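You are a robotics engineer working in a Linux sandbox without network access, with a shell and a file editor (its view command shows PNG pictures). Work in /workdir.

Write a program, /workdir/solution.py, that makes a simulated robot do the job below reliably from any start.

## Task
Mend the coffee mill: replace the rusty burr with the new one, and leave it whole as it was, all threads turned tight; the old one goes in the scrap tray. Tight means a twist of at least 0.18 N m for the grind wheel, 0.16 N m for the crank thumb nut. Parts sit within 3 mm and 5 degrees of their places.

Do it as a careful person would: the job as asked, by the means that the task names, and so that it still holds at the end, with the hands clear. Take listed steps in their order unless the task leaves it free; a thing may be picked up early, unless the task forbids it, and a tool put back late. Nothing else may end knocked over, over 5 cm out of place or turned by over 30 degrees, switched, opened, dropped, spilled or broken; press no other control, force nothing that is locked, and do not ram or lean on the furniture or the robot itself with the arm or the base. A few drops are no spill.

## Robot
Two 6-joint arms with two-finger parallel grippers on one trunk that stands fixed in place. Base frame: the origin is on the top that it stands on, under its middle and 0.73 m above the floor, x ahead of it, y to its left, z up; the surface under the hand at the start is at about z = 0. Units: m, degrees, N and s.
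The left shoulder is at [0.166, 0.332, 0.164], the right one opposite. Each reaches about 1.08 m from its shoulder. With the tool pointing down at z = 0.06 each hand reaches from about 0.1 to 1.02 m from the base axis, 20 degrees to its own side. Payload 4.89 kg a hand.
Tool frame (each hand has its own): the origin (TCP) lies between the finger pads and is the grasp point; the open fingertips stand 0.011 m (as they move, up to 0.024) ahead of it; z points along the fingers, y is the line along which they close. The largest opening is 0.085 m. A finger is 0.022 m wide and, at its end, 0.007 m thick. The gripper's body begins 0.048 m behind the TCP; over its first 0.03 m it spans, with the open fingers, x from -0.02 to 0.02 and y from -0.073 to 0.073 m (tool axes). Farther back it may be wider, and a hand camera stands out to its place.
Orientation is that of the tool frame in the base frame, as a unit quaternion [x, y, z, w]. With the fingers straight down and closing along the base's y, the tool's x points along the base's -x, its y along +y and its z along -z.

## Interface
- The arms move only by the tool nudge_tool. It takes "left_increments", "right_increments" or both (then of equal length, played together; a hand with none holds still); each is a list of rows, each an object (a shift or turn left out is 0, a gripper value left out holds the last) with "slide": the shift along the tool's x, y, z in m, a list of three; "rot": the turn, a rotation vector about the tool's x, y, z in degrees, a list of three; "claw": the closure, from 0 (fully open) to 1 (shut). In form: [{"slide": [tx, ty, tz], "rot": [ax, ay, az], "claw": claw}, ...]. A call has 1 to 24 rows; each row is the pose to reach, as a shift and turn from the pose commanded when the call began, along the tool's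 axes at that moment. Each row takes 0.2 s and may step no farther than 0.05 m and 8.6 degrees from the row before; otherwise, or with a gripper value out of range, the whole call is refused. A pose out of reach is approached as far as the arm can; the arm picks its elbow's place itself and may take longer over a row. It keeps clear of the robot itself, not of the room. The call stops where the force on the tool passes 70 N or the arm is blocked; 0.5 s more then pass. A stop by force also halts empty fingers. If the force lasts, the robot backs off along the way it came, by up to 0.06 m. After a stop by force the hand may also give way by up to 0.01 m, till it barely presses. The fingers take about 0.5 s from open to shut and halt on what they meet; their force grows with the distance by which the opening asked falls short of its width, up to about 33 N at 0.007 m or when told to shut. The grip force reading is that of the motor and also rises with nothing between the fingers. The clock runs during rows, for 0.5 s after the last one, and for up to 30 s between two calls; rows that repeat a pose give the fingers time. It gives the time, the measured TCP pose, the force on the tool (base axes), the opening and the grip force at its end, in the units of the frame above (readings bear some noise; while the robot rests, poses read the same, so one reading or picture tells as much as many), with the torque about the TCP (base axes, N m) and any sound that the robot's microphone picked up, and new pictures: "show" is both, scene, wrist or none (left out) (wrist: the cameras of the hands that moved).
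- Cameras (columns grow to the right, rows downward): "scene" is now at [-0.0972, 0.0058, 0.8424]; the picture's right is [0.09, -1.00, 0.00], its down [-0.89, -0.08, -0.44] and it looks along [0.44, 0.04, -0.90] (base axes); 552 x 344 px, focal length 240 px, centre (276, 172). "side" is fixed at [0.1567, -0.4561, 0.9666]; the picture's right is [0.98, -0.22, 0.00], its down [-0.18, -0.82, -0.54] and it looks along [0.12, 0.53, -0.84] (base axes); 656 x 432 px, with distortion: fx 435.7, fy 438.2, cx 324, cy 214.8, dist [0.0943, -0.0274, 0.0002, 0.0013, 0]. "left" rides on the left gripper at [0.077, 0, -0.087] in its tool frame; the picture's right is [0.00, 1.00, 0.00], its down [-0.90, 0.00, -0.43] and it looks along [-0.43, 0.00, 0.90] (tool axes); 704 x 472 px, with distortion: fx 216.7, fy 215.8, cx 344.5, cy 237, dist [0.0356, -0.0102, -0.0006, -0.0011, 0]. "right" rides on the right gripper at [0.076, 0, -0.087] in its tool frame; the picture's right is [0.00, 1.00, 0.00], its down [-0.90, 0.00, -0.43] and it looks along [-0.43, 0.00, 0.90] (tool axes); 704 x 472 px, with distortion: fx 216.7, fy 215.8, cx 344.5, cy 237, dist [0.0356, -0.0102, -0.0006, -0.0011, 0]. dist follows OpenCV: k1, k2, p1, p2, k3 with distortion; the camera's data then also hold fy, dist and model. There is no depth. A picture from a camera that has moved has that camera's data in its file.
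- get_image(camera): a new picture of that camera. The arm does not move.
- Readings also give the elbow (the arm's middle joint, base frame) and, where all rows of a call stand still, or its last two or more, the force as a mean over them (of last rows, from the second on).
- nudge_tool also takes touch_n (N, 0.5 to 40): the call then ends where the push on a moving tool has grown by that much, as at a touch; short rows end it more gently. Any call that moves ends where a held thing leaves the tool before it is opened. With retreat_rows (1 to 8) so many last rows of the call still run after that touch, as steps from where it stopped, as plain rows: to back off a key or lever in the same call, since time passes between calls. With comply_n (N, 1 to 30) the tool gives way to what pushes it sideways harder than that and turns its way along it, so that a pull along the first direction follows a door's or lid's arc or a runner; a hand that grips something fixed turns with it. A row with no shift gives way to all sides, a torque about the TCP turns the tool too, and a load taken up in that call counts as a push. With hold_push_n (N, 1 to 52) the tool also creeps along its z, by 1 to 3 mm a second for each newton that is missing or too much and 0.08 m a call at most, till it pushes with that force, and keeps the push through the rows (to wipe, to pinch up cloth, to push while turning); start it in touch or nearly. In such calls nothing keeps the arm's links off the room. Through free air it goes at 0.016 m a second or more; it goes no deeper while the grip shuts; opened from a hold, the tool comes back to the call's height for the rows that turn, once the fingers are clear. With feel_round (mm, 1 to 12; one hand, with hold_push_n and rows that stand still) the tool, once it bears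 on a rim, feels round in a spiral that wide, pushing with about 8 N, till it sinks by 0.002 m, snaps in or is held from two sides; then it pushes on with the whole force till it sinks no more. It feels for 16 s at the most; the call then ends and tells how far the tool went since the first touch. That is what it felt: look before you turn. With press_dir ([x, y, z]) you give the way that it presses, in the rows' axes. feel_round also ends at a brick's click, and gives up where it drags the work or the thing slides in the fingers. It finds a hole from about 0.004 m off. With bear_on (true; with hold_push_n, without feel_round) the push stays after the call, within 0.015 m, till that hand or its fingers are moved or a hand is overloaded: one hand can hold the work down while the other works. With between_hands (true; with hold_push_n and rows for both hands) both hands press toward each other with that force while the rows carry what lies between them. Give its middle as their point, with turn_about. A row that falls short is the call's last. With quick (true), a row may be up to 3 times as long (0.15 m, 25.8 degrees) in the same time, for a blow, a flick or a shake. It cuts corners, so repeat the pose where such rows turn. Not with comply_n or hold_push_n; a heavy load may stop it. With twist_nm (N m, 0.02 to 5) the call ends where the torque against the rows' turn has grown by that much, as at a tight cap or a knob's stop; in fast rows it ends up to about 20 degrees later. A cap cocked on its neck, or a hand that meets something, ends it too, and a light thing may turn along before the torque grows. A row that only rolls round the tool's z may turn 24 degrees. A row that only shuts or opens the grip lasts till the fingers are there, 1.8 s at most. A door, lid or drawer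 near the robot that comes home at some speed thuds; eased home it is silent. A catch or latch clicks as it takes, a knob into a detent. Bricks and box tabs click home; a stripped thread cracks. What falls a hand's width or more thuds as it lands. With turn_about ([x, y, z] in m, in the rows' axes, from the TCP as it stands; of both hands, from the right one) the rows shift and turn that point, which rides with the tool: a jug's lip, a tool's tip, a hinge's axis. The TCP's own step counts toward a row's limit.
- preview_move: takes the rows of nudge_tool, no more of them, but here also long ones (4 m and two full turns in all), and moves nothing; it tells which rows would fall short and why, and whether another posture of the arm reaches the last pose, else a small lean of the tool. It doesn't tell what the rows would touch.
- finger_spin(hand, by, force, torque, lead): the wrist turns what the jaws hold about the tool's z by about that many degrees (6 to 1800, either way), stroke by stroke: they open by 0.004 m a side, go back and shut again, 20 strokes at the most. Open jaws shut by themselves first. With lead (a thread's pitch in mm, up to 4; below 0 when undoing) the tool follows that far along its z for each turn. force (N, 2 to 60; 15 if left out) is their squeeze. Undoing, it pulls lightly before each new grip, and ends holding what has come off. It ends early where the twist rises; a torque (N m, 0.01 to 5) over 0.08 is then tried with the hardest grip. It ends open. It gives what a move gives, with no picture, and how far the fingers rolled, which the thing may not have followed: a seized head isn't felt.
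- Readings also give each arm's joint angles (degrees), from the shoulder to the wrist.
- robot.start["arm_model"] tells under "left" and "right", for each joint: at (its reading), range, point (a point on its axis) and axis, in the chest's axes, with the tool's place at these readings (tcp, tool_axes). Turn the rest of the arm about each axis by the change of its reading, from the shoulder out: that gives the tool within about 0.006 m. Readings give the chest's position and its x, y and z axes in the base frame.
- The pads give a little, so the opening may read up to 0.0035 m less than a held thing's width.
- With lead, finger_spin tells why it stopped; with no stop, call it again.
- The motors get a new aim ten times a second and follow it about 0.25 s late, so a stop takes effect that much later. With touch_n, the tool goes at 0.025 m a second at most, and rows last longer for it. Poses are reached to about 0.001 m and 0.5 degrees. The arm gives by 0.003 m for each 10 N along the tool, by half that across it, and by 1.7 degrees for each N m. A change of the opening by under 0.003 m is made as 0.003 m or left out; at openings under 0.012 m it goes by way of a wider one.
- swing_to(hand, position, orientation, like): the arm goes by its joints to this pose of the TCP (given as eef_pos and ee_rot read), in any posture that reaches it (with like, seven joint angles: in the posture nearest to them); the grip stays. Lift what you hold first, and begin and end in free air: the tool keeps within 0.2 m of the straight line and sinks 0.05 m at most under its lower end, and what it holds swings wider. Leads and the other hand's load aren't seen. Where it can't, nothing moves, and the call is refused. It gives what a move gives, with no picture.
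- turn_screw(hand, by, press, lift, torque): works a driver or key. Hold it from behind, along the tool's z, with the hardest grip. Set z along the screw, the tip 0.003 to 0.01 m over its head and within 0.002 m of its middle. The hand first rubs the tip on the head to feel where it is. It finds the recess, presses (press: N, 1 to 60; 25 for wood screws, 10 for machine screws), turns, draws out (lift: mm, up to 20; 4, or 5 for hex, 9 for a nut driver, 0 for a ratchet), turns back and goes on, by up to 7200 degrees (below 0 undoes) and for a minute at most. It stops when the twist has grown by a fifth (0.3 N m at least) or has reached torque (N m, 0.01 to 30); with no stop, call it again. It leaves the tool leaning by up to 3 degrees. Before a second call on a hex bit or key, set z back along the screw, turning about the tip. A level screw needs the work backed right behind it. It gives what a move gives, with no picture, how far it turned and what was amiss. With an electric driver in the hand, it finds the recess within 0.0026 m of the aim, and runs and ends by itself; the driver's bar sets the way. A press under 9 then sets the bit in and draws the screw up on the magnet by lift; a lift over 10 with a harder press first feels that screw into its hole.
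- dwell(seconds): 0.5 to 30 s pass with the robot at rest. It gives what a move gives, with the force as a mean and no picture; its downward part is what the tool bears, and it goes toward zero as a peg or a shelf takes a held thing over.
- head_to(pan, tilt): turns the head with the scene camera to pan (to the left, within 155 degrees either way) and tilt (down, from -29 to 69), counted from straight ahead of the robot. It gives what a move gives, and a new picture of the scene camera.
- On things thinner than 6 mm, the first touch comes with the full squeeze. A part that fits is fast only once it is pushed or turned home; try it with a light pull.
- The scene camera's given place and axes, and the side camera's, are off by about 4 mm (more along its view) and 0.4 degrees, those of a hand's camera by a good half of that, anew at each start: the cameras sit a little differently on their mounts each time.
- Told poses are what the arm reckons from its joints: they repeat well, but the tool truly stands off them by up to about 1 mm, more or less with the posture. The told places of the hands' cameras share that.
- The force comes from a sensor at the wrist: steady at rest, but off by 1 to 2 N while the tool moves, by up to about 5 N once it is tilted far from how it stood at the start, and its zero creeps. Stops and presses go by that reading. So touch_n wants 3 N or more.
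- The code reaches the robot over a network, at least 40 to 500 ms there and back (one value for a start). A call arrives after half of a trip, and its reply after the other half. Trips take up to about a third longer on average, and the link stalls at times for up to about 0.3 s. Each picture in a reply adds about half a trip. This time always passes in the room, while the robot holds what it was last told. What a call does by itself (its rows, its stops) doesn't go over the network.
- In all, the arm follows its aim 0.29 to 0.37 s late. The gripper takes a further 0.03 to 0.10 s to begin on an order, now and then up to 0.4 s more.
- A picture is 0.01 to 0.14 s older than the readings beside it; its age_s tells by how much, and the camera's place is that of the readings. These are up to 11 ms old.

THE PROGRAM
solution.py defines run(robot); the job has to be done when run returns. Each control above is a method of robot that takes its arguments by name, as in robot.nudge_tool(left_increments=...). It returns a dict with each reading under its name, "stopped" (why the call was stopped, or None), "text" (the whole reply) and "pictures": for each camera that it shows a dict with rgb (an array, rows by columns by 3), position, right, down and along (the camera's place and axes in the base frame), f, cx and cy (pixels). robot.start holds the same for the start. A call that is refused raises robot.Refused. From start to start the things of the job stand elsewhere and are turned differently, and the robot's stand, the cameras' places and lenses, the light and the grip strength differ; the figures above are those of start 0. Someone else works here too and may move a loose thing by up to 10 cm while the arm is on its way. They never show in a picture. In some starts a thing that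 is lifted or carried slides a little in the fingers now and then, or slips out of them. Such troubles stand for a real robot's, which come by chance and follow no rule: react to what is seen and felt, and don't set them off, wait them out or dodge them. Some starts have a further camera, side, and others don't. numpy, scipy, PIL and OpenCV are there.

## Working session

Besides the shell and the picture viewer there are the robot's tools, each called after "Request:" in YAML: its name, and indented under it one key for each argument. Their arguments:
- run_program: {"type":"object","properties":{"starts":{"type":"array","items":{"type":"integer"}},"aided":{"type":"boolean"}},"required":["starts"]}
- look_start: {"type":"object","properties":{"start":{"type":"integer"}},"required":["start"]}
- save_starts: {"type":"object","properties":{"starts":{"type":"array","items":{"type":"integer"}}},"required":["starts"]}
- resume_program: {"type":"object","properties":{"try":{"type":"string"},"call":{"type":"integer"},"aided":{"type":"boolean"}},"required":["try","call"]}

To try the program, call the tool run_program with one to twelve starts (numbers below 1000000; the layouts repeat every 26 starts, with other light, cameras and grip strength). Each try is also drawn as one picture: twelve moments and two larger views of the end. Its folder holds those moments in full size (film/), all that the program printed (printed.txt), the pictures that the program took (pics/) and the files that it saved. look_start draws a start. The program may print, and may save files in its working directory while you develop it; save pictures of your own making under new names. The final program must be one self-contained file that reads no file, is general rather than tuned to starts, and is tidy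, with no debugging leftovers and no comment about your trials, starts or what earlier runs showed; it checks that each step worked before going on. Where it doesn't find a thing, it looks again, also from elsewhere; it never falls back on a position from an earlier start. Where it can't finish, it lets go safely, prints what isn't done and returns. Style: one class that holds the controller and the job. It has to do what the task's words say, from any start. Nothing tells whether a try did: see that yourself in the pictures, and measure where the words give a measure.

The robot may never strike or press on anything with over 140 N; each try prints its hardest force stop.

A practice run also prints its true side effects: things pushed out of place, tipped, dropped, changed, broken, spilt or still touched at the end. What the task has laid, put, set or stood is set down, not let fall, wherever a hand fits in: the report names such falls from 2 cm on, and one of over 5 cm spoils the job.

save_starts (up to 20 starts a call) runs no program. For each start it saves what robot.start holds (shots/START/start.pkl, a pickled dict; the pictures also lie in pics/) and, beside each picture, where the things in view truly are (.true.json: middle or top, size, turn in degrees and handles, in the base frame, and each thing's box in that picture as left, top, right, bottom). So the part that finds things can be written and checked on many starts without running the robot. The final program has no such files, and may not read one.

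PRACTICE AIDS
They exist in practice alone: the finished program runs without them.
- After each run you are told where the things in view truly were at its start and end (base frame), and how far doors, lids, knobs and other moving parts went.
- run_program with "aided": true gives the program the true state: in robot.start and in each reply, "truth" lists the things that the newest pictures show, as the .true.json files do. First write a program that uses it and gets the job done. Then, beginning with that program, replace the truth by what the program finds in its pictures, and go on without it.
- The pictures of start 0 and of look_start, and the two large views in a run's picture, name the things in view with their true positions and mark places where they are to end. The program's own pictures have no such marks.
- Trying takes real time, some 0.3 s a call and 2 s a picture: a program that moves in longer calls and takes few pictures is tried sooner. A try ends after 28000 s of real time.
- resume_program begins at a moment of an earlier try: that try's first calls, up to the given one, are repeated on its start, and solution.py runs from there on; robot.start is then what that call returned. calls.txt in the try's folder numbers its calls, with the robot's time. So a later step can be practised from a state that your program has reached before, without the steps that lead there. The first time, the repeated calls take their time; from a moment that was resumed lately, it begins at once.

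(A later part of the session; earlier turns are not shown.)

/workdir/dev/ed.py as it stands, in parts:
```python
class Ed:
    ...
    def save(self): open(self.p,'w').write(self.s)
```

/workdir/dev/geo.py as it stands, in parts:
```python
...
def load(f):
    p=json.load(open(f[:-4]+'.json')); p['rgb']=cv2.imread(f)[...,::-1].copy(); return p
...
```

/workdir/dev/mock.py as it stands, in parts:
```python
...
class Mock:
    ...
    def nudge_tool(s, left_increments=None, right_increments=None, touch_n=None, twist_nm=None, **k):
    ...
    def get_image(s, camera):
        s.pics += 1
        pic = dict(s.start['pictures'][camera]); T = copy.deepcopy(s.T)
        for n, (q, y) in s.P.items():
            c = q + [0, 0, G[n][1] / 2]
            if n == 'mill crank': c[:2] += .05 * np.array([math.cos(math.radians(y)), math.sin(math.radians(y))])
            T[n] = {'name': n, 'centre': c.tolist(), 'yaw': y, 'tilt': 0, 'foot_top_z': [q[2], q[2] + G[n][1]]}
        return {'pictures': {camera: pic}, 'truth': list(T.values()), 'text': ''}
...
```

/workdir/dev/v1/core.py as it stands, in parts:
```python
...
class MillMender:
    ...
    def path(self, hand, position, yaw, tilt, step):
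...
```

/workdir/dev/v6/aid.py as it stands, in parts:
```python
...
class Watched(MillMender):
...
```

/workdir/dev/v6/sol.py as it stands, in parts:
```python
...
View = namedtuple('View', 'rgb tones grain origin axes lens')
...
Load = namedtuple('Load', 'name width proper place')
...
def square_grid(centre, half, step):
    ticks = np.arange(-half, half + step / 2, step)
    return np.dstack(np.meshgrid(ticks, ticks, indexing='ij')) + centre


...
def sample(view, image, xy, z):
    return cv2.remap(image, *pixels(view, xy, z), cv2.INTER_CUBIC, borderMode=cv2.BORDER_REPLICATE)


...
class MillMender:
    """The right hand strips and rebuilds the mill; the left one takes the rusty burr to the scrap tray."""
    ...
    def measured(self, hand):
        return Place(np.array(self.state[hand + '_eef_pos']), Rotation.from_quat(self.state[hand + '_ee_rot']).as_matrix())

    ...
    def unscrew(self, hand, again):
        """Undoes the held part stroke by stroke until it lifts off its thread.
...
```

View /workdir/runs/048_start216/film.png

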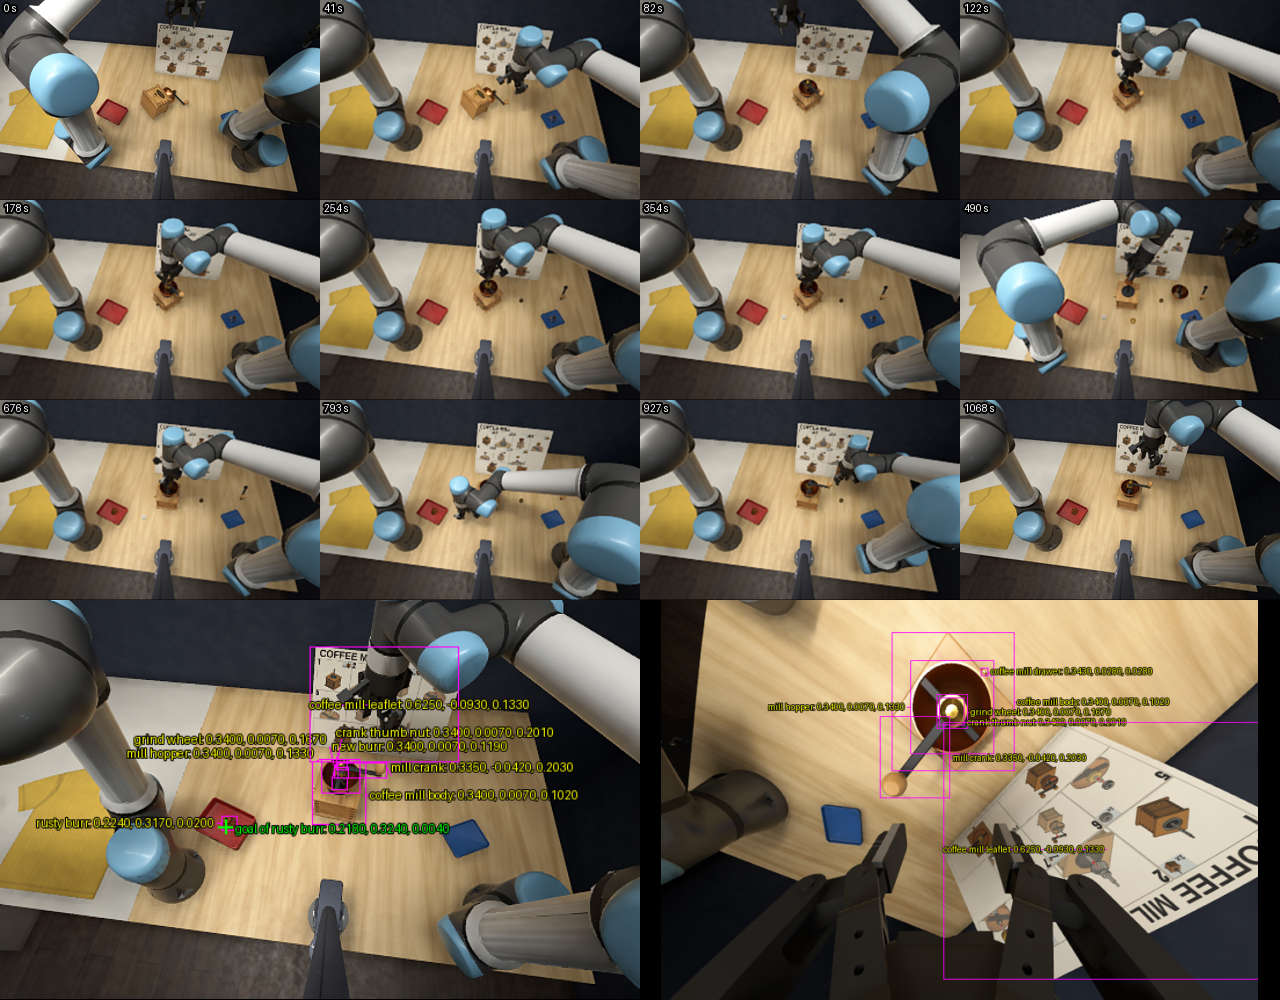

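```bash
cd /workdir && ls runs/048_start216 runs/048_start216/film && ls runs/048_start216/pics | wc -l && head -c 3000 runs/048_start216/calls.txt
```

```text
runs/048_start216:
calls.txt
film
film.png
pics
printed.txt
solution.py

runs/048_start216/film:
00_0s.png
01_41s.png
02_82s.png
03_122s.png
04_178s.png
05_254s.png
06_354s.png
07_490s.png
08_676s.png
09_793s.png
10_927s.png
11_1068s.png
152
1 2.3 s swing_to
2 4.8 s swing_to
3 5.7 s nudge_tool
4 8.0 s nudge_tool
5 8.3 s get_image
6 12.4 s nudge_tool
7 12.5 s get_image
8 15.0 s nudge_tool
9 15.1 s get_image
10 17.0 s nudge_tool
11 17.1 s get_image
12 20.3 s nudge_tool
13 20.4 s get_image
14 24.0 s nudge_tool
15 25.7 s nudge_tool
16 25.8 s get_image
17 27.1 s nudge_tool
18 28.4 s nudge_tool
19 30.1 s nudge_tool
20 30.3 s get_image
21 31.6 s nudge_tool
22 33.3 s nudge_tool
23 35.0 s nudge_tool
24 35.2 s get_image
25 41.4 s preview_move
26 42.7 s nudge_tool
27 47.6 s nudge_tool
28 49.9 s nudge_tool
29 53.0 s nudge_tool
30 54.9 s nudge_tool
31 56.0 s nudge_tool
32 61.1 s nudge_tool
33 64.2 s nudge_tool
34 66.5 s nudge_tool
35 67.6 s nudge_tool
36 69.9 s nudge_tool
37 70.8 s nudge_tool
38 75.7 s nudge_tool
39 77.8 s nudge_tool
40 77.9 s get_image
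41 81.8 s nudge_tool
42 81.9 s get_image
43 84.2 s nudge_tool
44 84.3 s get_image
45 87.2 s nudge_tool
46 88.5 s nudge_tool
47 88.6 s get_image
48 89.8 s nudge_tool
49 91.1 s nudge_tool
50 91.3 s get_image
51 93.0 s nudge_tool
52 94.3 s nudge_tool
53 94.5 s get_image
54 95.7 s nudge_tool
55 100.4 s nudge_tool
56 101.7 s nudge_tool
57 101.8 s get_image
58 103.0 s nudge_tool
59 107.1 s nudge_tool
60 108.4 s nudge_tool
61 108.6 s get_image
62 109.9 s nudge_tool
63 114.8 s nudge_tool
64 117.9 s nudge_tool
65 119.2 s nudge_tool
66 119.3 s get_image
67 122.2 s nudge_tool
68 123.1 s nudge_tool
69 125.0 s nudge_tool
70 126.1 s nudge_tool
71 129.9 s nudge_tool
72 131.0 s nudge_tool
73 134.7 s nudge_tool
74 135.8 s nudge_tool
75 139.4 s nudge_tool
76 140.5 s nudge_tool
77 144.2 s nudge_tool
78 145.3 s nudge_tool
79 149.0 s nudge_tool
80 150.1 s nudge_tool
81 153.8 s nudge_tool
82 154.9 s nudge_tool
83 158.6 s nudge_tool
84 159.7 s nudge_tool
85 163.4 s nudge_tool
86 164.5 s nudge_tool
87 168.2 s nudge_tool
88 169.3 s nudge_tool
89 173.0 s nudge_tool
90 174.1 s nudge_tool
91 177.9 s nudge_tool
92 179.0 s nudge_tool
93 182.7 s nudge_tool
94 183.8 s nudge_tool
95 187.4 s nudge_tool
96 188.9 s nudge_tool
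97 190.0 s nudge_tool
98 190.7 s preview_move
99 191.9 s nudge_tool
100 196.8 s nudge_tool
101 198.7 s nudge_tool
102 200.0 s nudge_tool
103 203.0 s nudge_tool
104 204.1 s nudge_tool
105 205.2 s nudge_tool
106 206.2 s nudge_tool
107 208.9 s nudge_tool
108 209.0 s get_image
109 212.6 s nudge_tool
110 213.5 s nudge_tool
111 216.0 s nudge_tool
112 217.1 s nudge_tool
113 219.4 s nudge_tool
114 220.2 s preview_move
115 221.5 s nudge_tool
116 226.4 s nudge_tool
117 228.7 s nudge_tool
118 229.8 s nudge_tool
119 233.1 s nudge_tool
120 234.2 s nudge_tool
121 235.2 s nudge_tool
122 236.3 s nudge_tool
123 241.0 s nudge_tool
124 241.1 s get_image
125 244.7 s nudge_tool
126 245.6 s nudge_tool
127 248.5 s nudge_tool
128 249.6 s nudge_tool
129 252.3 s nudge_tool
130 252.8 s preview_move
131 253.8 s nudge_tool
132 256.3 s nudge_tool
133 257.4 s nudge_tool
134 260.6 s nudge_tool
135 261.9 s nudge_tool
136 263.2 s nudge_tool
137 264.2 s nudge_tool
138 268.2 s nudge_tool
139 268.
```

```bash
cd /workdir && ls runs/048_start216/pics | head -8 && cat runs/048_start216/pics/$(ls runs/048_start216/pics | grep json | head -1) && cat > dev/t/seq.py <<'EOF'
import sys, json, glob, os, numpy as np, cv2
sys.path.insert(0,'/workdir/dev/v6')
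import sol
from PIL import Image
d=sys.argv[1]; cx,cy=float(sys.argv[2]),float(sys.argv[3])
tiles=[]
for f in sorted(glob.glob(d+'/pics/*.json')):
    j=json.load(open(f)); 
    pos=np.array(j['position'])
    if np.linalg.norm(pos[:2]-(cx,cy))>0.03 or pos[2]>0.37: continue
    rgb=np.array(Image.open(f[:-5]+'.png').convert('RGB')).astype(np.float32)
    v=sol.View(rgb,None,None,pos,np.array([j['right'],j['down'],j['along']]).T,(j['f'],j['fy'],j['cx'],j['cy'],*j['dist']))
    g=sol.square_grid(np.array([cx,cy]),0.16,0.0012)[::-1,::-1]
    t=np.clip(sol.sample(v,rgb,np.ascontiguousarray(g),0.1),0,255).astype(np.uint8).copy()
    cv2.putText(t,os.path.basename(f)[:-5],(2,14),0,0.5,(255,0,255),1)
    tiles.append(t)
while len(tiles)%5: tiles.append(0*tiles[0])
Image.fromarray(np.vstack([np.hstack(tiles[i:i+5]) for i in range(0,len(tiles),5)])).save('/workdir/dev/t/seq.png')
EOF
python dev/t/seq.py runs/048_start216 0.335 0.01
```

```text
000_left.json
000_left.png
000_right.json
000_right.png
000_scene.json
000_scene.png
000_side.json
000_side.png
{"position": [0.3992, -0.016, 0.5146], "right": [-0.0024, 1.0, -0.0001], "down": [0.9031, 0.0023, 0.4294], "along": [0.4294, 0.001, -0.9031], "f": 216.7, "cx": 344.5, "cy": 237.0, "fy": 215.8, "dist": [0.0356, -0.0102, -0.0006, -0.0011, 0], "model": "radial", "age_s": 0.042}
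```

View /workdir/dev/t/seq.png

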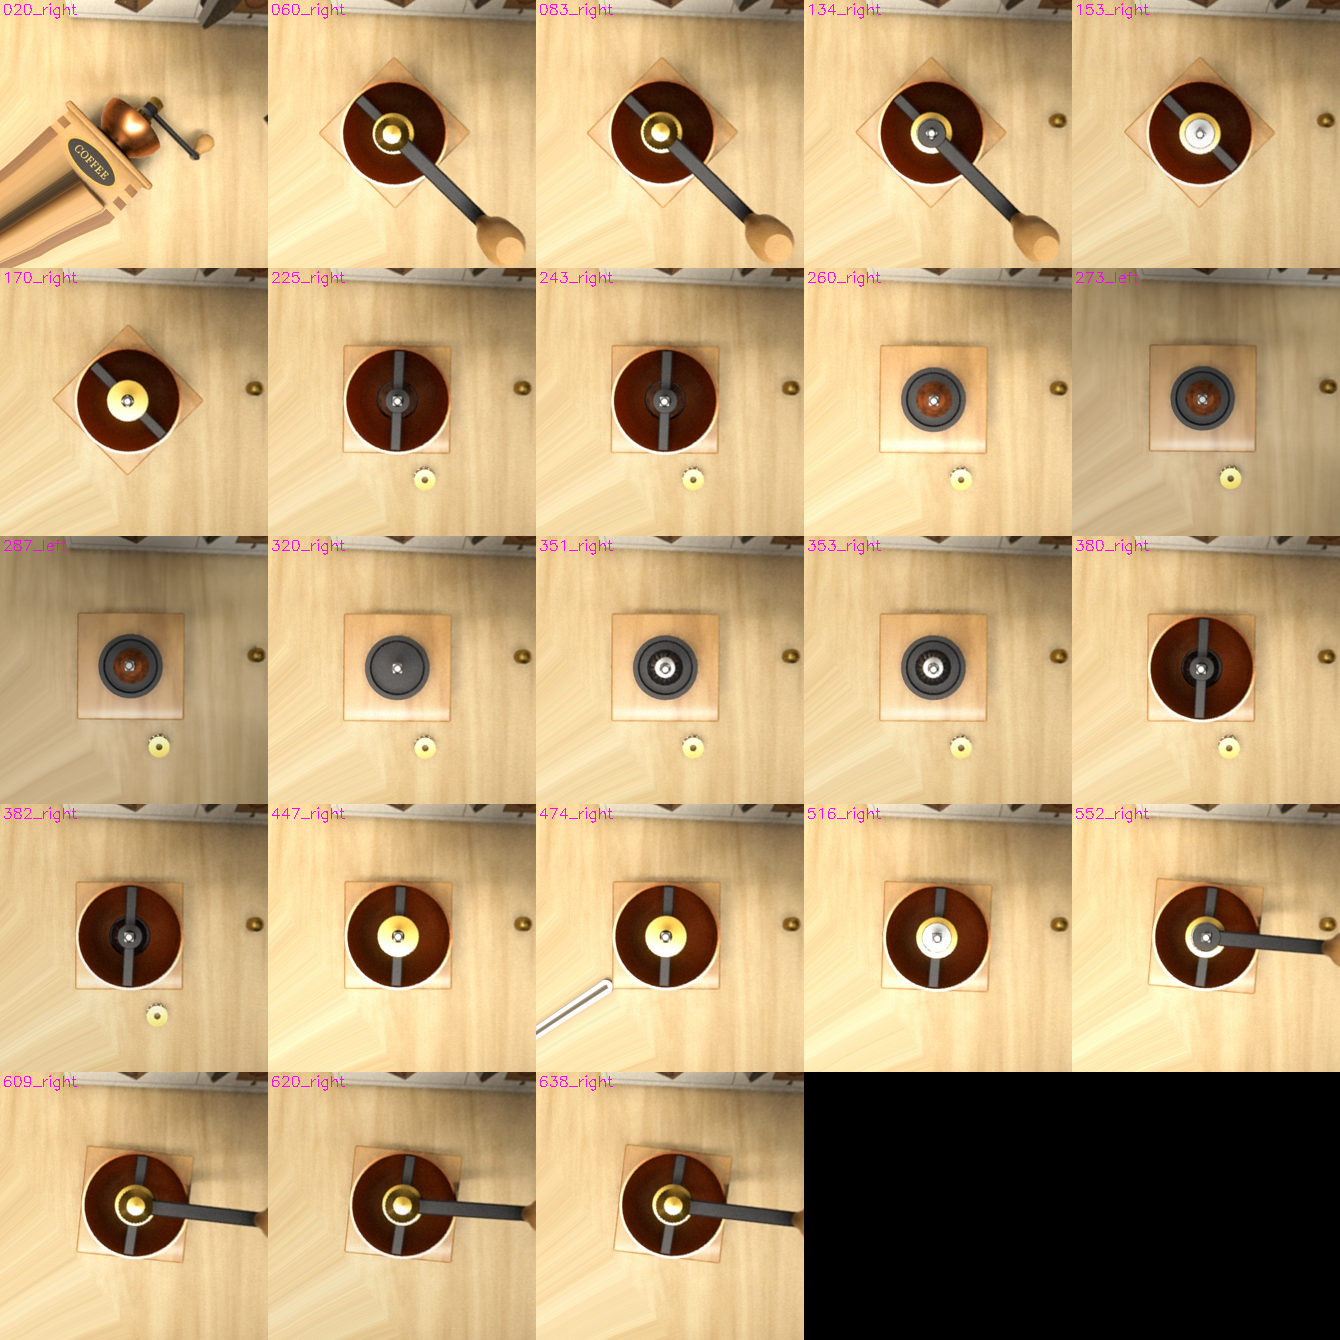

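```bash
cd /workdir && cat dev/v6/aid.py; sed -n 136,185p runs/048_start216/calls.txt
```

```text
import json, sys, time, traceback
TN = {'thumb nut': 'crank thumb nut', 'crank': 'mill crank', 'collar': 'lock collar', 'wheel': 'grind wheel', 'hopper': 'mill hopper',
      'rusty burr': 'rusty burr', 'new burr': 'new burr'}
SKIP = ('nudge', 'move', 'rise', 'call', 'look', 'look_from', 'look_from_any', '<listcomp>', '<lambda>', '<genexpr>', 'mend', 'run', 'wrapped', 'probe', 'persist')


def callers():
    fr = sys._getframe(1); names = []; part = ''
    while fr and fr.f_code.co_name != 'run':
        if fr.f_code.co_name not in SKIP and fr.f_code.co_name not in names[-1:]: names.append(fr.f_code.co_name)
        if not part and isinstance(fr.f_locals.get('name'), str) and fr.f_locals.get('name') in TN: part = fr.f_locals['name']
        fr = fr.f_back
    return names, part


class Spy:
    def __init__(self, robot):
        self._r = robot; self.n = 0; self.start = robot.start; self.Refused = robot.Refused; self.log = open('calls.log', 'w'); self.last = None; self.t = 0; self.cpu = time.process_time(); self.odd = 0
    def __getattr__(self, k):
        f = getattr(self._r, k)
        def call(**kw):
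            cpu = time.process_time() - self.cpu
            if cpu > 2: self.log.write('# cpu %.1f %s\n' % (cpu, callers()))
            r = f(**kw); self.n += 1; self.last = r
            if k in ('nudge_tool', 'swing_to'):
                h = kw.get('hand') or ('right' if 'right_increments' in kw else 'left')
                names, part = callers(); g = lambda v: ' '.join('%g' % x for x in v); self.t = r['time']
                extra = [l for l in r['text'].split('\n') if not l.startswith(('time:', 'left_', 'right_', 'chest', 'head pan', 'stops so far', 'hardest press')) and 'joints allow' not in l]
                self.log.write('%d t%.0f %s %s %s [%s] F[%s] M[%s] w%.1f j %.0f %.0f %.0f %s\n' % (self.n, r['time'], part, '<'.join(names[:3]), h[0], g(r[h + '_eef_pos']), g(r[h + '_force']), g(r[h + '_moment']), r[h + '_width'] * 1000, *[r[h + '_joint angles'][i] for i in (0, 1, 6)], ' | '.join(extra)[:200]))
                self.log.flush()
                odd = [l for l in extra if 'by as much as was asked' not in l and 'torque grew' not in l and 'heard: thud' not in l and 'left the tool' not in l]
                if odd and self.odd < 12:
                    self.odd += 1
                    print('!', self.n, part, '<'.join(names[:3]), ' | '.join(odd).replace('approached as far as the arm can', '')[:130])
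            if k == 'preview_move' and 'fall short' in r['text']:
                self.log.write('%d preview %s %s\n' % (self.n, callers()[0][2:4], ' | '.join(l for l in r['text'].split('\n') if not l.startswith(('time:', 'left_', 'right_', 'chest', 'head pan', 'stops so far', 'hardest press')))[:400]))
            self.cpu = time.process_time()
            return r
        return call


def tilt_of(place):
    return math.degrees(math.acos(np.clip(place.axes[2, 2], -1, 1)))


class Watched(MillMender):
    PROBE = True
    def __init__(self, robot):
        super().__init__(robot); self.T = {}; self.out = open('views.jsonl', 'w'); self.held = set(); self.ref = None; self.trace = []
    def note(self, s, show=False):
        self.robot.log.write('# %s\n' % s); self.robot.log.flush()
        if show: print(self.robot.n, s)
    def hub(self, name):
        t = self.T[TN[name]]
        return np.array(t['centre'][:2]) - (0.05 * along(t['yaw']) if name == 'crank' else 0)
    def look(self, hand, tag=None):
        view = super().look(hand); truth = self.robot.last.get('truth', []); names, part = callers()
        loads = [TN.get(n.name) for n in self.load.values() if n]
        self.held |= set(loads)
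        for t in truth:
            c = t.get('centre', t.get('top')); o = self.T.get(t['name'])
            if o and t['name'] not in self.held and distance(c[:2], o.get('centre', o.get('top'))[:2]) > 0.008 and 'drawer' not in t['name']:
                self.note('MOVED %s %s %s -> %s %s tilt %s' % (t['name'], o.get('centre', o.get('top')), o.get('yaw'), c, t.get('yaw'), t.get('tilt')), True)
            self.T[t['name']] = t
            if t['name'] not in loads: self.held.discard(t['name'])
        self.out.write(json.dumps({'n': self.robot.n, 'hand': hand, 'tag': tag or [n for n in names if n not in ('look_down', 'view_mill')][0], 'part': part, 'load': self.load[hand] and self.load[hand].name, 'pos': list(self.state[hand + '_eef_pos']), 'rot': list(self.state[hand + '_ee_rot']),
                                   'width': self.state[hand + '_width'], 'mount': self.mounting[hand].tolist(), 'wood': self.wood[hand].tolist(), 'truth': truth}) + '\n'); self.out.flush()
        return view
    def probe(self, hand, tag):
        if not self.PROBE or not self.load[hand] or not self.T or not self.load[hand].proper: return
        name = self.load[hand].name
        self.look(hand, tag); t = self.T[TN[name]]; p, R = self.measured(hand)
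        local = R.T @ (np.r_[self.hub(name), t['centre'][2]] - p) * 1000; yaw = wrap(t['yaw'] - self.pose(hand)[3])
        if tag == 'gripped': self.ref = local, t['tilt'], yaw
        slid = abs(local - self.ref[0]).max() > 1.8 or abs(t['tilt'] - self.ref[1]) > 2.5 or abs(wrap(yaw - self.ref[2])) > 3
        self.note('%s %s %s inhand %s (was %s) tilt %s dyaw %.0f' % ('SLID' if slid else '', name, tag, local.round(1), self.ref[0].round(1), t['tilt'], wrap(yaw - self.ref[2])), slid)
        if slid: self.ref = local, t['tilt'], yaw
    def take(self, hand, name, place, grasp):
        ok = super().take(hand, name, place, grasp)
        if not grasp.proper and name not in self.mounted: self.note('pinch %s %s w%.0f -> %s' % (name, (grasp.pose * [1000, 1000, 1000, 1, 1, 1]).round().astype(int), grasp.width * 1000, ok), True)
        if name == 'mill': self.note('mill %s %s %s; true %s' % (placed(0.2015 * UP, place).round(3), round(tilt_of(place)), SHARES, self.T.get('crank thumb nut')), True)
        if ok: self.held |= set(TN.values()) | {'coffee mill body'} if name == 'mill' else {TN[name]}; self.probe(hand, 'gripped')
        elif grasp.proper: self.note('no grip on %s' % name, True)
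        return ok
    def holds(self, hand):
        load = self.load[hand]; ok = super().holds(hand)
        if load and not ok: self.note('LOST %s at %s in %s' % (load.name, self.pose(hand)[:3].round(3), callers()[0][1:3]), True)
        return ok
    def lift_off(self, hand):
        self.probe(hand, 'gripped'); return super().lift_off(hand)
    def slide_on(self, hand):
        self.probe(hand, 'hover'); n = self.robot.n; part = PARTS[self.load[hand].name]; ok = super().slide_on(hand)
        self.note('slide_on %s calls %d bottom %.4f' % (ok, self.robot.n - n, self.bottom(hand) - part.seat - 6 * part.pitch if self.load[hand] else 0), not ok); return ok
    def screw_on(self, hand, *a):
        part = PARTS[self.load[hand].name]; ok = super().screw_on(hand, *a)
        self.note('screw_on %s Mz %.2f bottom %.4f' % (ok, self.state[hand + '_moment'][2], self.bottom(hand) - part.seat if self.load[hand] else 0), not ok); return ok
    def set_down(self, hand, pose):
        load = self.load[hand]
        self.note('set_down %s %s tilt %.0f' % (load.name, (pose * [1000, 1000, 1000, 1, 1, 1]).round().astype(int), tilt_of(self.carried(hand, pose))), not load.proper)
        return super().set_down(hand, pose)
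    def travel(self, hand, goal, opening=None):
        width = max(opening or 0, self.state[hand + '_width']); poses = self.route(hand, goal, width); things = self.obstacles()
        g = [self.clearance(hand, p, things, width) for p in poses]
        if min(g) < 0.005 or self.load[hand]: self.note('route z %s gaps %s' % ((poses[:, 2] * 100).round().astype(int), (np.array(g) * 1000).round().astype(int)))
        return super().travel(hand, goal, opening)
    def calibrate(self, hand):
        super().calibrate(hand); self.note('mount %s' % (self.mounting[hand] * 1000).round(1))
    def survey(self):
        ok = super().survey(); self.note('survey %s %s' % (ok, self.mill), not ok)
        cv2.imwrite('room.png', np.clip(np.hstack([self.bare_room[::-1, ::-1], self.table_room[::-1, ::-1]]) * 1500, 0, 255).astype(np.uint8))
        return ok
    def measure_mill(self, hand):
        super().measure_mill(hand); b = self.T.get('coffee mill body')
        if not b: return
        top = None
        for n in ('rusty burr', 'new burr') + STACK:
            if TN[n] in self.T and 0.1 < self.T[TN[n]]['foot_top_z'][0] < 0.205 and distance(self.hub(n), b['centre'][:2]) < 0.006: top = n
        e = (self.mill - b['centre'][:2]) * 1000; d = wrap(self.mill_yaw - b['yaw'])
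        mine = self.mounted[-1] if self.mounted else None
        if 'new burr' in self.mounted and 'wheel' in self.mounted and 'grind wheel' in self.T:
            self.trace.append('%d/%d' % (wrap(self.T['grind wheel']['yaw'] - b['yaw']), wrap(self.T['mill crank']['yaw'] - b['yaw']) if 'crank' in self.mounted else 99))
        self.note('mill err %s yaw %.1f top %s / %s' % (e.round(1), d, mine, top), abs(e).max() > 3 or abs(d) > 4 or top != mine)
    def withdraw(self):
        super().withdraw(); print('wheel/crank', *self.trace)
    def tumble(self, hand):
        n = self.robot.n; super().tumble(hand); self.note('tumble calls %d' % (self.robot.n - n), True)
    def persist(self, hand, step, *a):
        def wrapped(*a):
            try: return step(*a)
            except RuntimeError as trouble: self.note('RETRY %s' % trouble, True); raise
        return super().persist(hand, wrapped, *a)
    def tip_up(self, hand, name):
        ok = super().tip_up(hand, name); self.note('tip_up %s' % ok, True); return ok
    def inspect(self, hand, name, xy, floors, *a):
        score, place = super().inspect(hand, name, xy, floors, *a); floor = floors[0]
        self.note('inspect %s %s %.3f share %s -> %s' % (name, xy.round(3), floor, ' '.join(SHARES), place and centre_of(name, place).round(3))); SHARES.clear()
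        return score, place
    def find(self, hand, name):
        n = self.robot.n; place = super().find(hand, name)
        if self.T:
            t = self.T.get(TN[name])
            if not place:
                self.note('NOT FOUND %s (true %s) calls %d' % (name, t and (t['centre'], t['tilt']), self.robot.n - n), True); return place
            up = is_upright(place)
            e = (place.origin[:2] - self.hub(name) if up else centre_of(name, place) - t['centre'][:2]) * 1000
            d = wrap(bearing(place.axes[:, 0]) - t['yaw'], PARTS[name].period) if PARTS[name].period and up else 0
            self.note('found %s at %s err %s yaw %.1f floor %.3f/%.3f tilt %.0f/%s calls %d' % (name, centre_of(name, place).round(3), e.round(1), d, floor_of(name, place), t['foot_top_z'][0], tilt_of(place), t['tilt'], self.robot.n - n),
                      abs(e).max() > 3 or abs(d) > 3 or t['tilt'] > 5 or not up or abs(floor_of(name, place) - t['foot_top_z'][0]) > 0.002 or self.robot.n - n > 25)
        return place


SHARES = []
_best_place, _colour_share = best_place, colour_share
def best_place(*a):
    place, share = _best_place(*a); SHARES.append('%.2f/%.0f' % (share[0] / share[1], tilt_of(place))); return place, share
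def colour_share(*a):
    share = _colour_share(*a); SHARES.append('c%.2f' % share); return share


def run(robot):
    try:
        Watched(Spy(robot)).mend()
    except Exception:
        print(traceback.format_exc()[-700:])
136 263.2 s nudge_tool
137 264.2 s nudge_tool
138 268.2 s nudge_tool
139 268.4 s get_image
140 271.2 s nudge_tool
141 272.1 s nudge_tool
142 275.6 s nudge_tool
143 276.9 s nudge_tool
144 280.6 s nudge_tool
145 281.7 s nudge_tool
146 285.4 s nudge_tool
147 287.2 s nudge_tool
148 290.9 s nudge_tool
149 292.0 s nudge_tool
150 295.7 s nudge_tool
151 296.8 s nudge_tool
152 300.5 s nudge_tool
153 301.6 s nudge_tool
154 305.2 s nudge_tool
155 307.0 s nudge_tool
156 310.7 s nudge_tool
157 311.8 s nudge_tool
158 315.6 s nudge_tool
159 316.7 s nudge_tool
160 320.4 s nudge_tool
161 321.5 s nudge_tool
162 325.2 s nudge_tool
163 326.9 s nudge_tool
164 330.6 s nudge_tool
165 331.6 s nudge_tool
166 335.5 s nudge_tool
167 336.6 s nudge_tool
168 340.3 s nudge_tool
169 341.5 s nudge_tool
170 342.4 s nudge_tool
171 343.5 s nudge_tool
172 347.2 s nudge_tool
173 348.4 s nudge_tool
174 352.1 s nudge_tool
175 353.6 s nudge_tool
176 355.1 s nudge_tool
177 356.7 s nudge_tool
178 360.4 s nudge_tool
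179 362.0 s nudge_tool
180 365.7 s nudge_tool
181 367.2 s nudge_tool
182 369.5 s nudge_tool
183 370.2 s preview_move
184 371.4 s nudge_tool
185 375.3 s nudge_tool
```

```bash
cd /workdir && cat > solution.py <<'EOF'
def run(robot):
    def show(tag, r):
        b=[t for t in r.get('truth',[]) if t['name'] in('coffee mill body','grind wheel')]
        print(tag, r['right_eef_pos'][2], r['right_force'], r['right_moment'], round(r['right_width'],4), r['right_joint angles'][6], [(t['name'][:5],t['yaw']) for t in b])
    r=robot.get_image(camera='right'); show('start', r)
    for i in range(10):
        r=robot.nudge_tool(right_increments=[{'rot':[0,0,-2.5]}], show='wrist'); show('roll', r)
    r=robot.nudge_tool(right_increments=[{'slide':[0,0,0.003]}], show='wrist'); show('press', r)
    for i in range(8):
        r=robot.nudge_tool(right_increments=[{'rot':[0,0,-2.5]}], show='wrist'); show('roll', r)
    r=robot.nudge_tool(right_increments=[{'slide':[0,0,-0.003]}], show='wrist'); show('up', r)
EOF
```

```text
(no output)
```

Request:
resume_program:
  try: "048_start216"
  call: 143
  aided: true

```text
start 216: the program crashed; ended at 277 s after 1 calls; force stops 0; side effects: cmill wheel is still touched; picture: runs/049_start216/film.png
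truly, at the start (base frame, m): coffee mill body middle [0.317, 0.046, 0.062], turned -136.0 degrees; new burr middle [0.26, -0.367, 0.02], turned -64.0 degrees; mill hopper middle [0.337, 0.024, 0.054], turned -136.0 degrees; lock collar middle [0.367, -0.006, 0.043], turned -137.0 degrees; mill crank middle [0.35, -0.059, 0.036], turned -136.0 degrees; grind wheel middle [0.361, 0.001, 0.045], turned -137.0 degrees; crank thumb nut middle [0.384, -0.023, 0.036], turned -138.0 degrees; cmill scrap top [0.218, 0.324, 0.004], turned -110.0 degrees; coffee mill leaflet middle [0.625, -0.093, 0.133], turned -92.0 degrees; coffee mill drawer middle [0.27, 0.093, 0.101], slid to -0.0 (shut 0.0, open 0.06)
truly, at the end (base frame, m): coffee mill body middle [0.341, 0.017, 0.102], turned -135.0 degrees; new burr middle [0.26, -0.367, 0.02], turned -64.0 degrees; mill hopper middle [0.341, 0.017, 0.133], turned -135.0 degrees; lock collar middle [0.21, 0.139, 0.005], turned -118.0 degrees; mill crank middle [0.441, -0.451, 0.023], turned 155.0 degrees; grind wheel middle [0.341, 0.017, 0.168], turned -131.0 degrees; crank thumb nut middle [0.359, -0.19, 0.009], turned -154.0 degrees; rusty burr middle [0.341, 0.017, 0.119], turned -156.0 degrees; cmill scrap top [0.218, 0.324, 0.004], turned -110.0 degrees; coffee mill drawer middle [0.326, 0.032, 0.028], slid to 0.0001 (shut 0.0, open 0.06); coffee mill leaflet middle [0.625, -0.093, 0.133], turned -92.0 degrees; scrap tray middle [0.218, 0.324, 0.015], turned -110.0 degrees; blue parts tray middle [0.26, -0.367, 0.006], turned -64.0 degrees
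truly, parts that move: coffee mill drawer slides from 0 (shut) to 60 (open) mm: -0 at the start, -0 to 0.1 on the way, 0.1 at the end
Traceback (most recent call last):
  File "solution.py", line 5, in run
    r=robot.get_image(camera='right'); show('start', r)
                                       ~~~~^^^^^^^^^^^^
  File "solution.py", line 4, in show
    print(tag, r['right_eef_pos'][2], r['right_force'], r['right_moment'], round(r['right_width'],4), r['right_joint angles'][6], [(t['name'][:5],t['yaw']) for t in b])
               ~^^^^^^^^^^^^^^^^^
KeyError: 'right_eef_pos'
```

```bash
cd /workdir && sed -i "s/r=robot.get_image(camera='right'); show('start', r)/r=robot.dwell(seconds=0.5); show('start', r)/" solution.py
```

```text
(no output)
```

Request:
resume_program:
  try: "048_start216"
  call: 143
  aided: true

```text
start 216: the program ran to its end; ended at 297 s after 21 calls; force stops 0; side effects: cmill wheel is still touched; picture: runs/050_start216/film.png
truly, at the start (base frame, m): coffee mill body middle [0.317, 0.046, 0.062], turned -136.0 degrees; new burr middle [0.26, -0.367, 0.02], turned -64.0 degrees; mill hopper middle [0.337, 0.024, 0.054], turned -136.0 degrees; lock collar middle [0.367, -0.006, 0.043], turned -137.0 degrees; mill crank middle [0.35, -0.059, 0.036], turned -136.0 degrees; grind wheel middle [0.361, 0.001, 0.045], turned -137.0 degrees; crank thumb nut middle [0.384, -0.023, 0.036], turned -138.0 degrees; cmill scrap top [0.218, 0.324, 0.004], turned -110.0 degrees; coffee mill leaflet middle [0.625, -0.093, 0.133], turned -92.0 degrees; coffee mill drawer middle [0.27, 0.093, 0.101], slid to -0.0 (shut 0.0, open 0.06)
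truly, at the end (base frame, m): coffee mill body middle [0.341, 0.017, 0.102], turned -135.0 degrees; new burr middle [0.26, -0.367, 0.02], turned -64.0 degrees; mill hopper middle [0.341, 0.017, 0.133], turned -135.0 degrees; lock collar middle [0.21, 0.139, 0.005], turned -118.0 degrees; mill crank middle [0.441, -0.451, 0.023], turned 155.0 degrees; grind wheel middle [0.341, 0.017, 0.168], turned -86.0 degrees; crank thumb nut middle [0.359, -0.19, 0.009], turned -154.0 degrees; rusty burr middle [0.341, 0.017, 0.119], turned -156.0 degrees; cmill scrap top [0.218, 0.324, 0.004], turned -110.0 degrees; coffee mill drawer middle [0.326, 0.032, 0.028], slid to 0.0001 (shut 0.0, open 0.06); coffee mill leaflet middle [0.625, -0.093, 0.133], turned -92.0 degrees; scrap tray middle [0.218, 0.324, 0.015], turned -110.0 degrees; blue parts tray middle [0.26, -0.367, 0.006], turned -64.0 degrees
truly, parts that move: coffee mill drawer slides from 0 (shut) to 60 (open) mm: -0 at the start, -0 to 0.1 on the way, 0.1 at the end
start 0.1889 [-3.4, 0.5, 0.8] [-0.13, -0.01, -0.02] 0.0332 166.3 [('coffe', -135.0), ('grind', -131.0)]
roll 0.1889 [-0.8, 0.7, 0.3] [-0.05, 0.07, -0.01] 0.0332 163.6 [('coffe', -135.0), ('grind', -128.0)]
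roll 0.1889 [-0.3, 0.3, 0.4] [0.01, 0.07, -0.01] 0.0332 161.1 [('coffe', -135.0), ('grind', -126.0)]
roll 0.189 [0.4, 0.1, 0.2] [-0.03, -0.06, -0.02] 0.0332 158.8 [('coffe', -135.0), ('grind', -123.0)]
roll 0.189 [0.1, 0.5, 0.7] [-0.06, -0.03, -0.02] 0.0332 156.1 [('coffe', -135.0), ('grind', -121.0)]
roll 0.189 [0.3, 0.4, 0.2] [-0.04, 0.05, -0.03] 0.0332 153.8 [('coffe', -135.0), ('grind', -118.0)]
roll 0.189 [0.2, 0.5, 0.6] [-0.04, 0.02, -0.03] 0.0332 151.3 [('coffe', -135.0), ('grind', -116.0)]
roll 0.189 [0.1, -0.1, 0.3] [0.03, 0.0, -0.02] 0.0332 148.8 [('coffe', -135.0), ('grind', -113.0)]
roll 0.189 [-0.1, 0.4, 0.5] [-0.03, -0.02, -0.03] 0.0332 146.1 [('coffe', -135.0), ('grind', -111.0)]
roll 0.189 [-0.6, 0.3, 0.1] [-0.03, -0.12, -0.03] 0.0332 143.8 [('coffe', -135.0), ('grind', -108.0)]
roll 0.189 [-0.1, 0.4, 0.6] [-0.04, -0.03, -0.02] 0.0332 141.2 [('coffe', -135.0), ('grind', -106.0)]
press 0.189 [-1.2, -1.1, 7.6] [-0.05, 0.05, -0.03] 0.0332 141.2 [('coffe', -135.0), ('grind', -106.0)]
roll 0.189 [-1.5, -1.0, 7.7] [-0.08, 0.0, -0.02] 0.0332 138.7 [('coffe', -135.0), ('grind', -103.0)]
roll 0.1891 [-1.4, -1.3, 7.7] [-0.04, 0.03, -0.02] 0.0332 136.2 [('coffe', -135.0), ('grind', -101.0)]
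roll 0.1891 [-1.2, -0.7, 7.1] [-0.13, 0.07, -0.04] 0.0332 133.9 [('coffe', -135.0), ('grind', -98.0)]
roll 0.1891 [-1.2, -0.7, 7.4] [-0.12, 0.05, -0.03] 0.0332 131.3 [('coffe', -135.0), ('grind', -96.0)]
roll 0.1891 [-1.9, -1.7, 10.0] [-0.07, 0.02, -0.03] 0.0332 128.6 [('coffe', -135.0), ('grind', -93.0)]
roll 0.1891 [-1.9, -1.5, 9.9] [-0.08, 0.03, -0.03] 0.0332 126.4 [('coffe', -135.0), ('grind', -91.0)]
roll 0.1891 [-1.7, -1.5, 9.4] [-0.09, 0.06, -0.02] 0.0332 123.6 [('coffe', -135.0), ('grind', -88.0)]
roll 0.1891 [-2.1, -1.7, 9.4] [-0.06, 0.02, -0.03] 0.0332 121.3 [('coffe', -135.0), ('grind', -86.0)]
up 0.1891 [-0.8, -0.3, 2.3] [-0.03, -0.03, -0.04] 0.0332 121.3 [('coffe', -135.0), ('grind', -86.0)]
```

```bash
cd /workdir && cat > dev/t/replay.py <<'EOF'

def run(robot):
    class R:
        Refused = robot.Refused
        def nudge_tool(s, **kw):
            r = robot.nudge_tool(show='wrist', **kw)
            b=[t for t in r.get('truth',[]) if t['name'] in('coffee mill body','grind wheel')]
            row = kw['right_increments'][-1]
            print({k: np.round(v, 4).tolist() for k, v in row.items()}, '->', r['right_eef_pos'], r['right_force'], r['right_moment'], round(r['right_width'],4), r['right_joint angles'][6], [(t['name'][:5],t['centre'],t['yaw'],t['tilt']) for t in b], r['stopped'])
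            return r
    m = MillMender.__new__(MillMender)
    m.robot = R(); m.state = robot.start
    m.aim = {'right': m.measured('right')}
    m.load = {'right': Load('wheel', 0.0332, True, None)}
    m.unscrew('right', False)
EOF
cat dev/v6/sol.py dev/t/replay.py > solution.py
```

```text
(no output)
```

Request:
resume_program:
  try: "048_start216"
  call: 143
  aided: true

```text
start 216: the program ran to its end; ended at 345 s after 26 calls; force stops 0; side effects: cmill wheel is still touched; picture: runs/051_start216/film.png
truly, at the start (base frame, m): coffee mill body middle [0.317, 0.046, 0.062], turned -136.0 degrees; new burr middle [0.26, -0.367, 0.02], turned -64.0 degrees; mill hopper middle [0.337, 0.024, 0.054], turned -136.0 degrees; lock collar middle [0.367, -0.006, 0.043], turned -137.0 degrees; mill crank middle [0.35, -0.059, 0.036], turned -136.0 degrees; grind wheel middle [0.361, 0.001, 0.045], turned -137.0 degrees; crank thumb nut middle [0.384, -0.023, 0.036], turned -138.0 degrees; cmill scrap top [0.218, 0.324, 0.004], turned -110.0 degrees; coffee mill leaflet middle [0.625, -0.093, 0.133], turned -92.0 degrees; coffee mill drawer middle [0.27, 0.093, 0.101], slid to -0.0 (shut 0.0, open 0.06)
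truly, at the end (base frame, m): coffee mill body middle [0.34, 0.016, 0.102], turned -135.0 degrees; new burr middle [0.26, -0.367, 0.02], turned -64.0 degrees; mill hopper middle [0.341, 0.015, 0.133], turned -135.0 degrees; lock collar middle [0.21, 0.139, 0.005], turned -118.0 degrees; mill crank middle [0.441, -0.451, 0.023], turned 155.0 degrees; grind wheel middle [0.34, 0.016, 0.183], turned 28.0 degrees; crank thumb nut middle [0.359, -0.19, 0.009], turned -154.0 degrees; rusty burr middle [0.341, 0.016, 0.119], turned -156.0 degrees; cmill scrap top [0.218, 0.324, 0.004], turned -110.0 degrees; coffee mill drawer middle [0.326, 0.031, 0.028], slid to 0.0001 (shut 0.0, open 0.06); coffee mill leaflet middle [0.625, -0.093, 0.133], turned -92.0 degrees; scrap tray middle [0.218, 0.324, 0.015], turned -110.0 degrees; blue parts tray middle [0.26, -0.367, 0.006], turned -64.0 degrees
truly, parts that move: coffee mill drawer slides from 0 (shut) to 60 (open) mm: -0 at the start, -0 to 0.1 on the way, 0.1 at the end
 'rot': [0.0, 0.0, 331.9]} -> [0.3407, 0.0171, 0.1937] [-0.1, -0.1, 0.2] [0.01, -0.02, -0.01] 0.0456 166.3 [('coffe', [0.34, 0.016, 0.102], -135.0, 0), ('grind', [0.34, 0.016, 0.173], 109.0, 0)] None
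{'claw': 1.0} -> [0.3407, 0.017, 0.1939] [-0.2, 0.5, 0.1] [-0.06, -0.03, -0.01] 0.034 166.0 [('coffe', [0.34, 0.016, 0.102], -135.0, 0), ('grind', [0.34, 0.016, 0.173], 109.0, 0)] None
{'slide': [0.0, 0.0, -0.0014], 'rot': [0.0, 0.0, -332.0]} -> [0.3406, 0.0169, 0.1951] [0.1, 1.0, 0.7] [-0.11, 0.01, -0.03] 0.034 -166.4 [('coffe', [0.34, 0.016, 0.102], -135.0, 0), ('grind', [0.34, 0.016, 0.174], 82.0, 0)] None
{'claw': 0.4701} -> [0.3406, 0.0169, 0.1951] [0.3, 0.8, 0.4] [-0.12, 0.04, 0.0] 0.0448 -166.3 [('coffe', [0.34, 0.016, 0.102], -135.0, 0), ('grind', [0.34, 0.016, 0.174], 82.0, 0)] None
{'slide': [0.0, 0.0, 0.0], 'rot': [0.0, 0.0, 332.3]} -> [0.3408, 0.0168, 0.1954] [-0.2, 0.1, 0.1] [-0.01, -0.02, -0.01] 0.0448 166.5 [('coffe', [0.34, 0.016, 0.102], -135.0, 0), ('grind', [0.34, 0.016, 0.174], 82.0, 0)] None
{'claw': 1.0} -> [0.3405, 0.0169, 0.1955] [-0.2, 0.5, 0.6] [-0.05, -0.04, -0.01] 0.0336 166.4 [('coffe', [0.34, 0.016, 0.102], -135.0, 0), ('grind', [0.34, 0.016, 0.174], 82.0, 0)] None
{'slide': [0.0, 0.0, -0.0014], 'rot': [0.0, 0.0, -332.4]} -> [0.3407, 0.0168, 0.1969] [-0.5, 0.4, 0.7] [-0.05, -0.07, -0.04] 0.0336 -166.2 [('coffe', [0.34, 0.016, 0.102], -135.0, 0), ('grind', [0.34, 0.016, 0.176], 54.0, 0)] None
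{'claw': 0.4701} -> [0.3407, 0.0168, 0.1968] [-0.2, 0.2, 0.4] [-0.03, -0.02, -0.01] 0.0456 -166.2 [('coffe', [0.34, 0.016, 0.102], -135.0, 0), ('grind', [0.34, 0.016, 0.176], 54.0, 0)] None
{'slide': [0.0, 0.0, 0.0], 'rot': [0.0, 0.0, 332.2]} -> [0.3407, 0.0176, 0.1963] [-0.4, 0.0, 0.2] [0.01, -0.07, -0.01] 0.0456 166.2 [('coffe', [0.34, 0.016, 0.102], -135.0, 0), ('grind', [0.34, 0.016, 0.176], 54.0, 0)] None
{'claw': 1.0} -> [0.3409, 0.0174, 0.1973] [-0.6, 0.0, -0.1] [0.01, -0.09, -0.01] 0.0324 166.1 [('coffe', [0.34, 0.016, 0.102], -135.0, 0), ('grind', [0.34, 0.016, 0.176], 55.0, 0)] None
{'slide': [0.0, 0.0, -0.0014], 'rot': [0.0, 0.0, -332.1]} -> [0.3411, 0.0168, 0.198] [-0.5, 0.4, 0.1] [-0.08, -0.07, -0.01] 0.0324 -166.4 [('coffe', [0.34, 0.016, 0.102], -135.0, 0), ('grind', [0.34, 0.016, 0.177], 28.0, 0)] None
{'slide': [-0.0, 0.0, -0.006], 'rot': [-0.0, 0.0, 0.0]} -> [0.3411, 0.0167, 0.204] [-0.3, 0.6, -0.8] [-0.08, -0.04, -0.01] 0.0324 -166.2 [('coffe', [0.34, 0.016, 0.102], -135.0, 0), ('grind', [0.34, 0.016, 0.183], 28.0, 0)] None
```

```bash
cd /workdir && cat dev/v6/sol.py dev/v6/aid.py > solution.py && cat >> solution.py <<'EOF'

Watched.PROBE = False
def _stop(self): raise KeyError('stop')
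_remove = Watched.remove
def _rm(self, name, *a):
    if name == 'hopper': raise KeyError('stop')
    return _remove(self, name, *a)
Watched.remove = _rm
EOF
```

```text
(no output)
```

Request:
run_program:
  starts: [216]
  aided: true

```text
start 216: the program ran to its end; ended at 403 s after 196 calls; force stops 0; side effects: none; picture: runs/052_start216/film.png
truly, at the start (base frame, m): coffee mill body middle [0.317, 0.046, 0.062], turned -136.0 degrees; new burr middle [0.26, -0.367, 0.02], turned -64.0 degrees; mill hopper middle [0.337, 0.024, 0.054], turned -136.0 degrees; lock collar middle [0.367, -0.006, 0.043], turned -137.0 degrees; mill crank middle [0.35, -0.059, 0.036], turned -136.0 degrees; grind wheel middle [0.361, 0.001, 0.045], turned -137.0 degrees; crank thumb nut middle [0.384, -0.023, 0.036], turned -138.0 degrees; cmill scrap top [0.218, 0.324, 0.004], turned -110.0 degrees; coffee mill leaflet middle [0.625, -0.093, 0.133], turned -92.0 degrees; coffee mill drawer middle [0.27, 0.093, 0.101], slid to -0.0 (shut 0.0, open 0.06)
truly, at the end (base frame, m): coffee mill body middle [0.334, 0.022, 0.102], turned -134.0 degrees; new burr middle [0.26, -0.367, 0.02], turned -64.0 degrees; mill hopper middle [0.334, 0.021, 0.133], turned -134.0 degrees; lock collar middle [0.21, 0.159, 0.005], turned -118.0 degrees; mill crank middle [0.44, -0.451, 0.023], turned 155.0 degrees; grind wheel middle [0.22, -0.12, 0.005], turned -140.0 degrees; crank thumb nut middle [0.359, -0.181, 0.009], turned 87.0 degrees; rusty burr middle [0.334, 0.021, 0.119], turned -155.0 degrees; cmill scrap top [0.218, 0.324, 0.004], turned -110.0 degrees; coffee mill drawer middle [0.319, 0.036, 0.028], slid to 0.0001 (shut 0.0, open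 0.06); coffee mill leaflet middle [0.625, -0.093, 0.133], turned -92.0 degrees; blue parts tray middle [0.26, -0.367, 0.006], turned -64.0 degrees
truly, parts that move: coffee mill drawer slides from 0 (shut) to 60 (open) mm: -0 at the start, -0 to 0.1 on the way, 0.1 at the end
13 survey False [0.334 0.01 ]
31 pinch mill [388 -29  49 134   0 -22] w24 -> True
31 mill [ 0.38  -0.022  0.036] 105 ['0.67/105']; true {'name': 'crank thumb nut', 'centre': [0.384, -0.023, 0.036], 'size': [0.024, 0.023, 0.017], 'yaw': -138.0, 'tilt': 105, 'foot_top_z': [0.021, 0.051]}
99 LOST thumb nut at [0.332 0.027 0.258] in ['set_down', 'lay_aside']
Traceback (most recent call last):
  File "solution.py", line 1707, in run
    Watched(Spy(robot)).mend()
    ~~~~~~~~~~~~~~~~~~~~~~~~^^
  File "solution.py", line 1534, in mend
    self.persist(*steps[0][1:])
    ~~~~~~~~~~~~^^^^^^^^^^^^^^^
  File "solution.py", line 1676, in persist
    return super().persist(hand, wrapped, *a)
           ~~~~~~~~~~~~~~~^^^^^^^^^^^^^^^^^^^
  File "solution.py", line 1518, in persist
    return step(*arguments)
  File "solution.py", line 1674, in wrapped
    try: return step(*a)
                ~~~~^^^^
  File "solution.py", line 1715, in _rm
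    if name == 'hopper': raise KeyError('stop')
                         ^^^^^^^^^^^^^^^^^^^^^^
KeyError: 'stop'
```

```bash
cd /workdir && cat > solution.py <<'EOF'
def run(robot):
    r = robot.start
    print(r['right_eef_pos'], r['right_force'], r['right_moment'], r['right_width'], r['right_joint angles'][6], r['stopped'])
    r = robot.get_image(camera='right')
    print([(t['name'], t['centre'], t['yaw'], t['tilt']) for t in r['truth'] if t['name'] in ('coffee mill body', 'grind wheel', 'mill hopper')])
EOF
```

```text
(no output)
```

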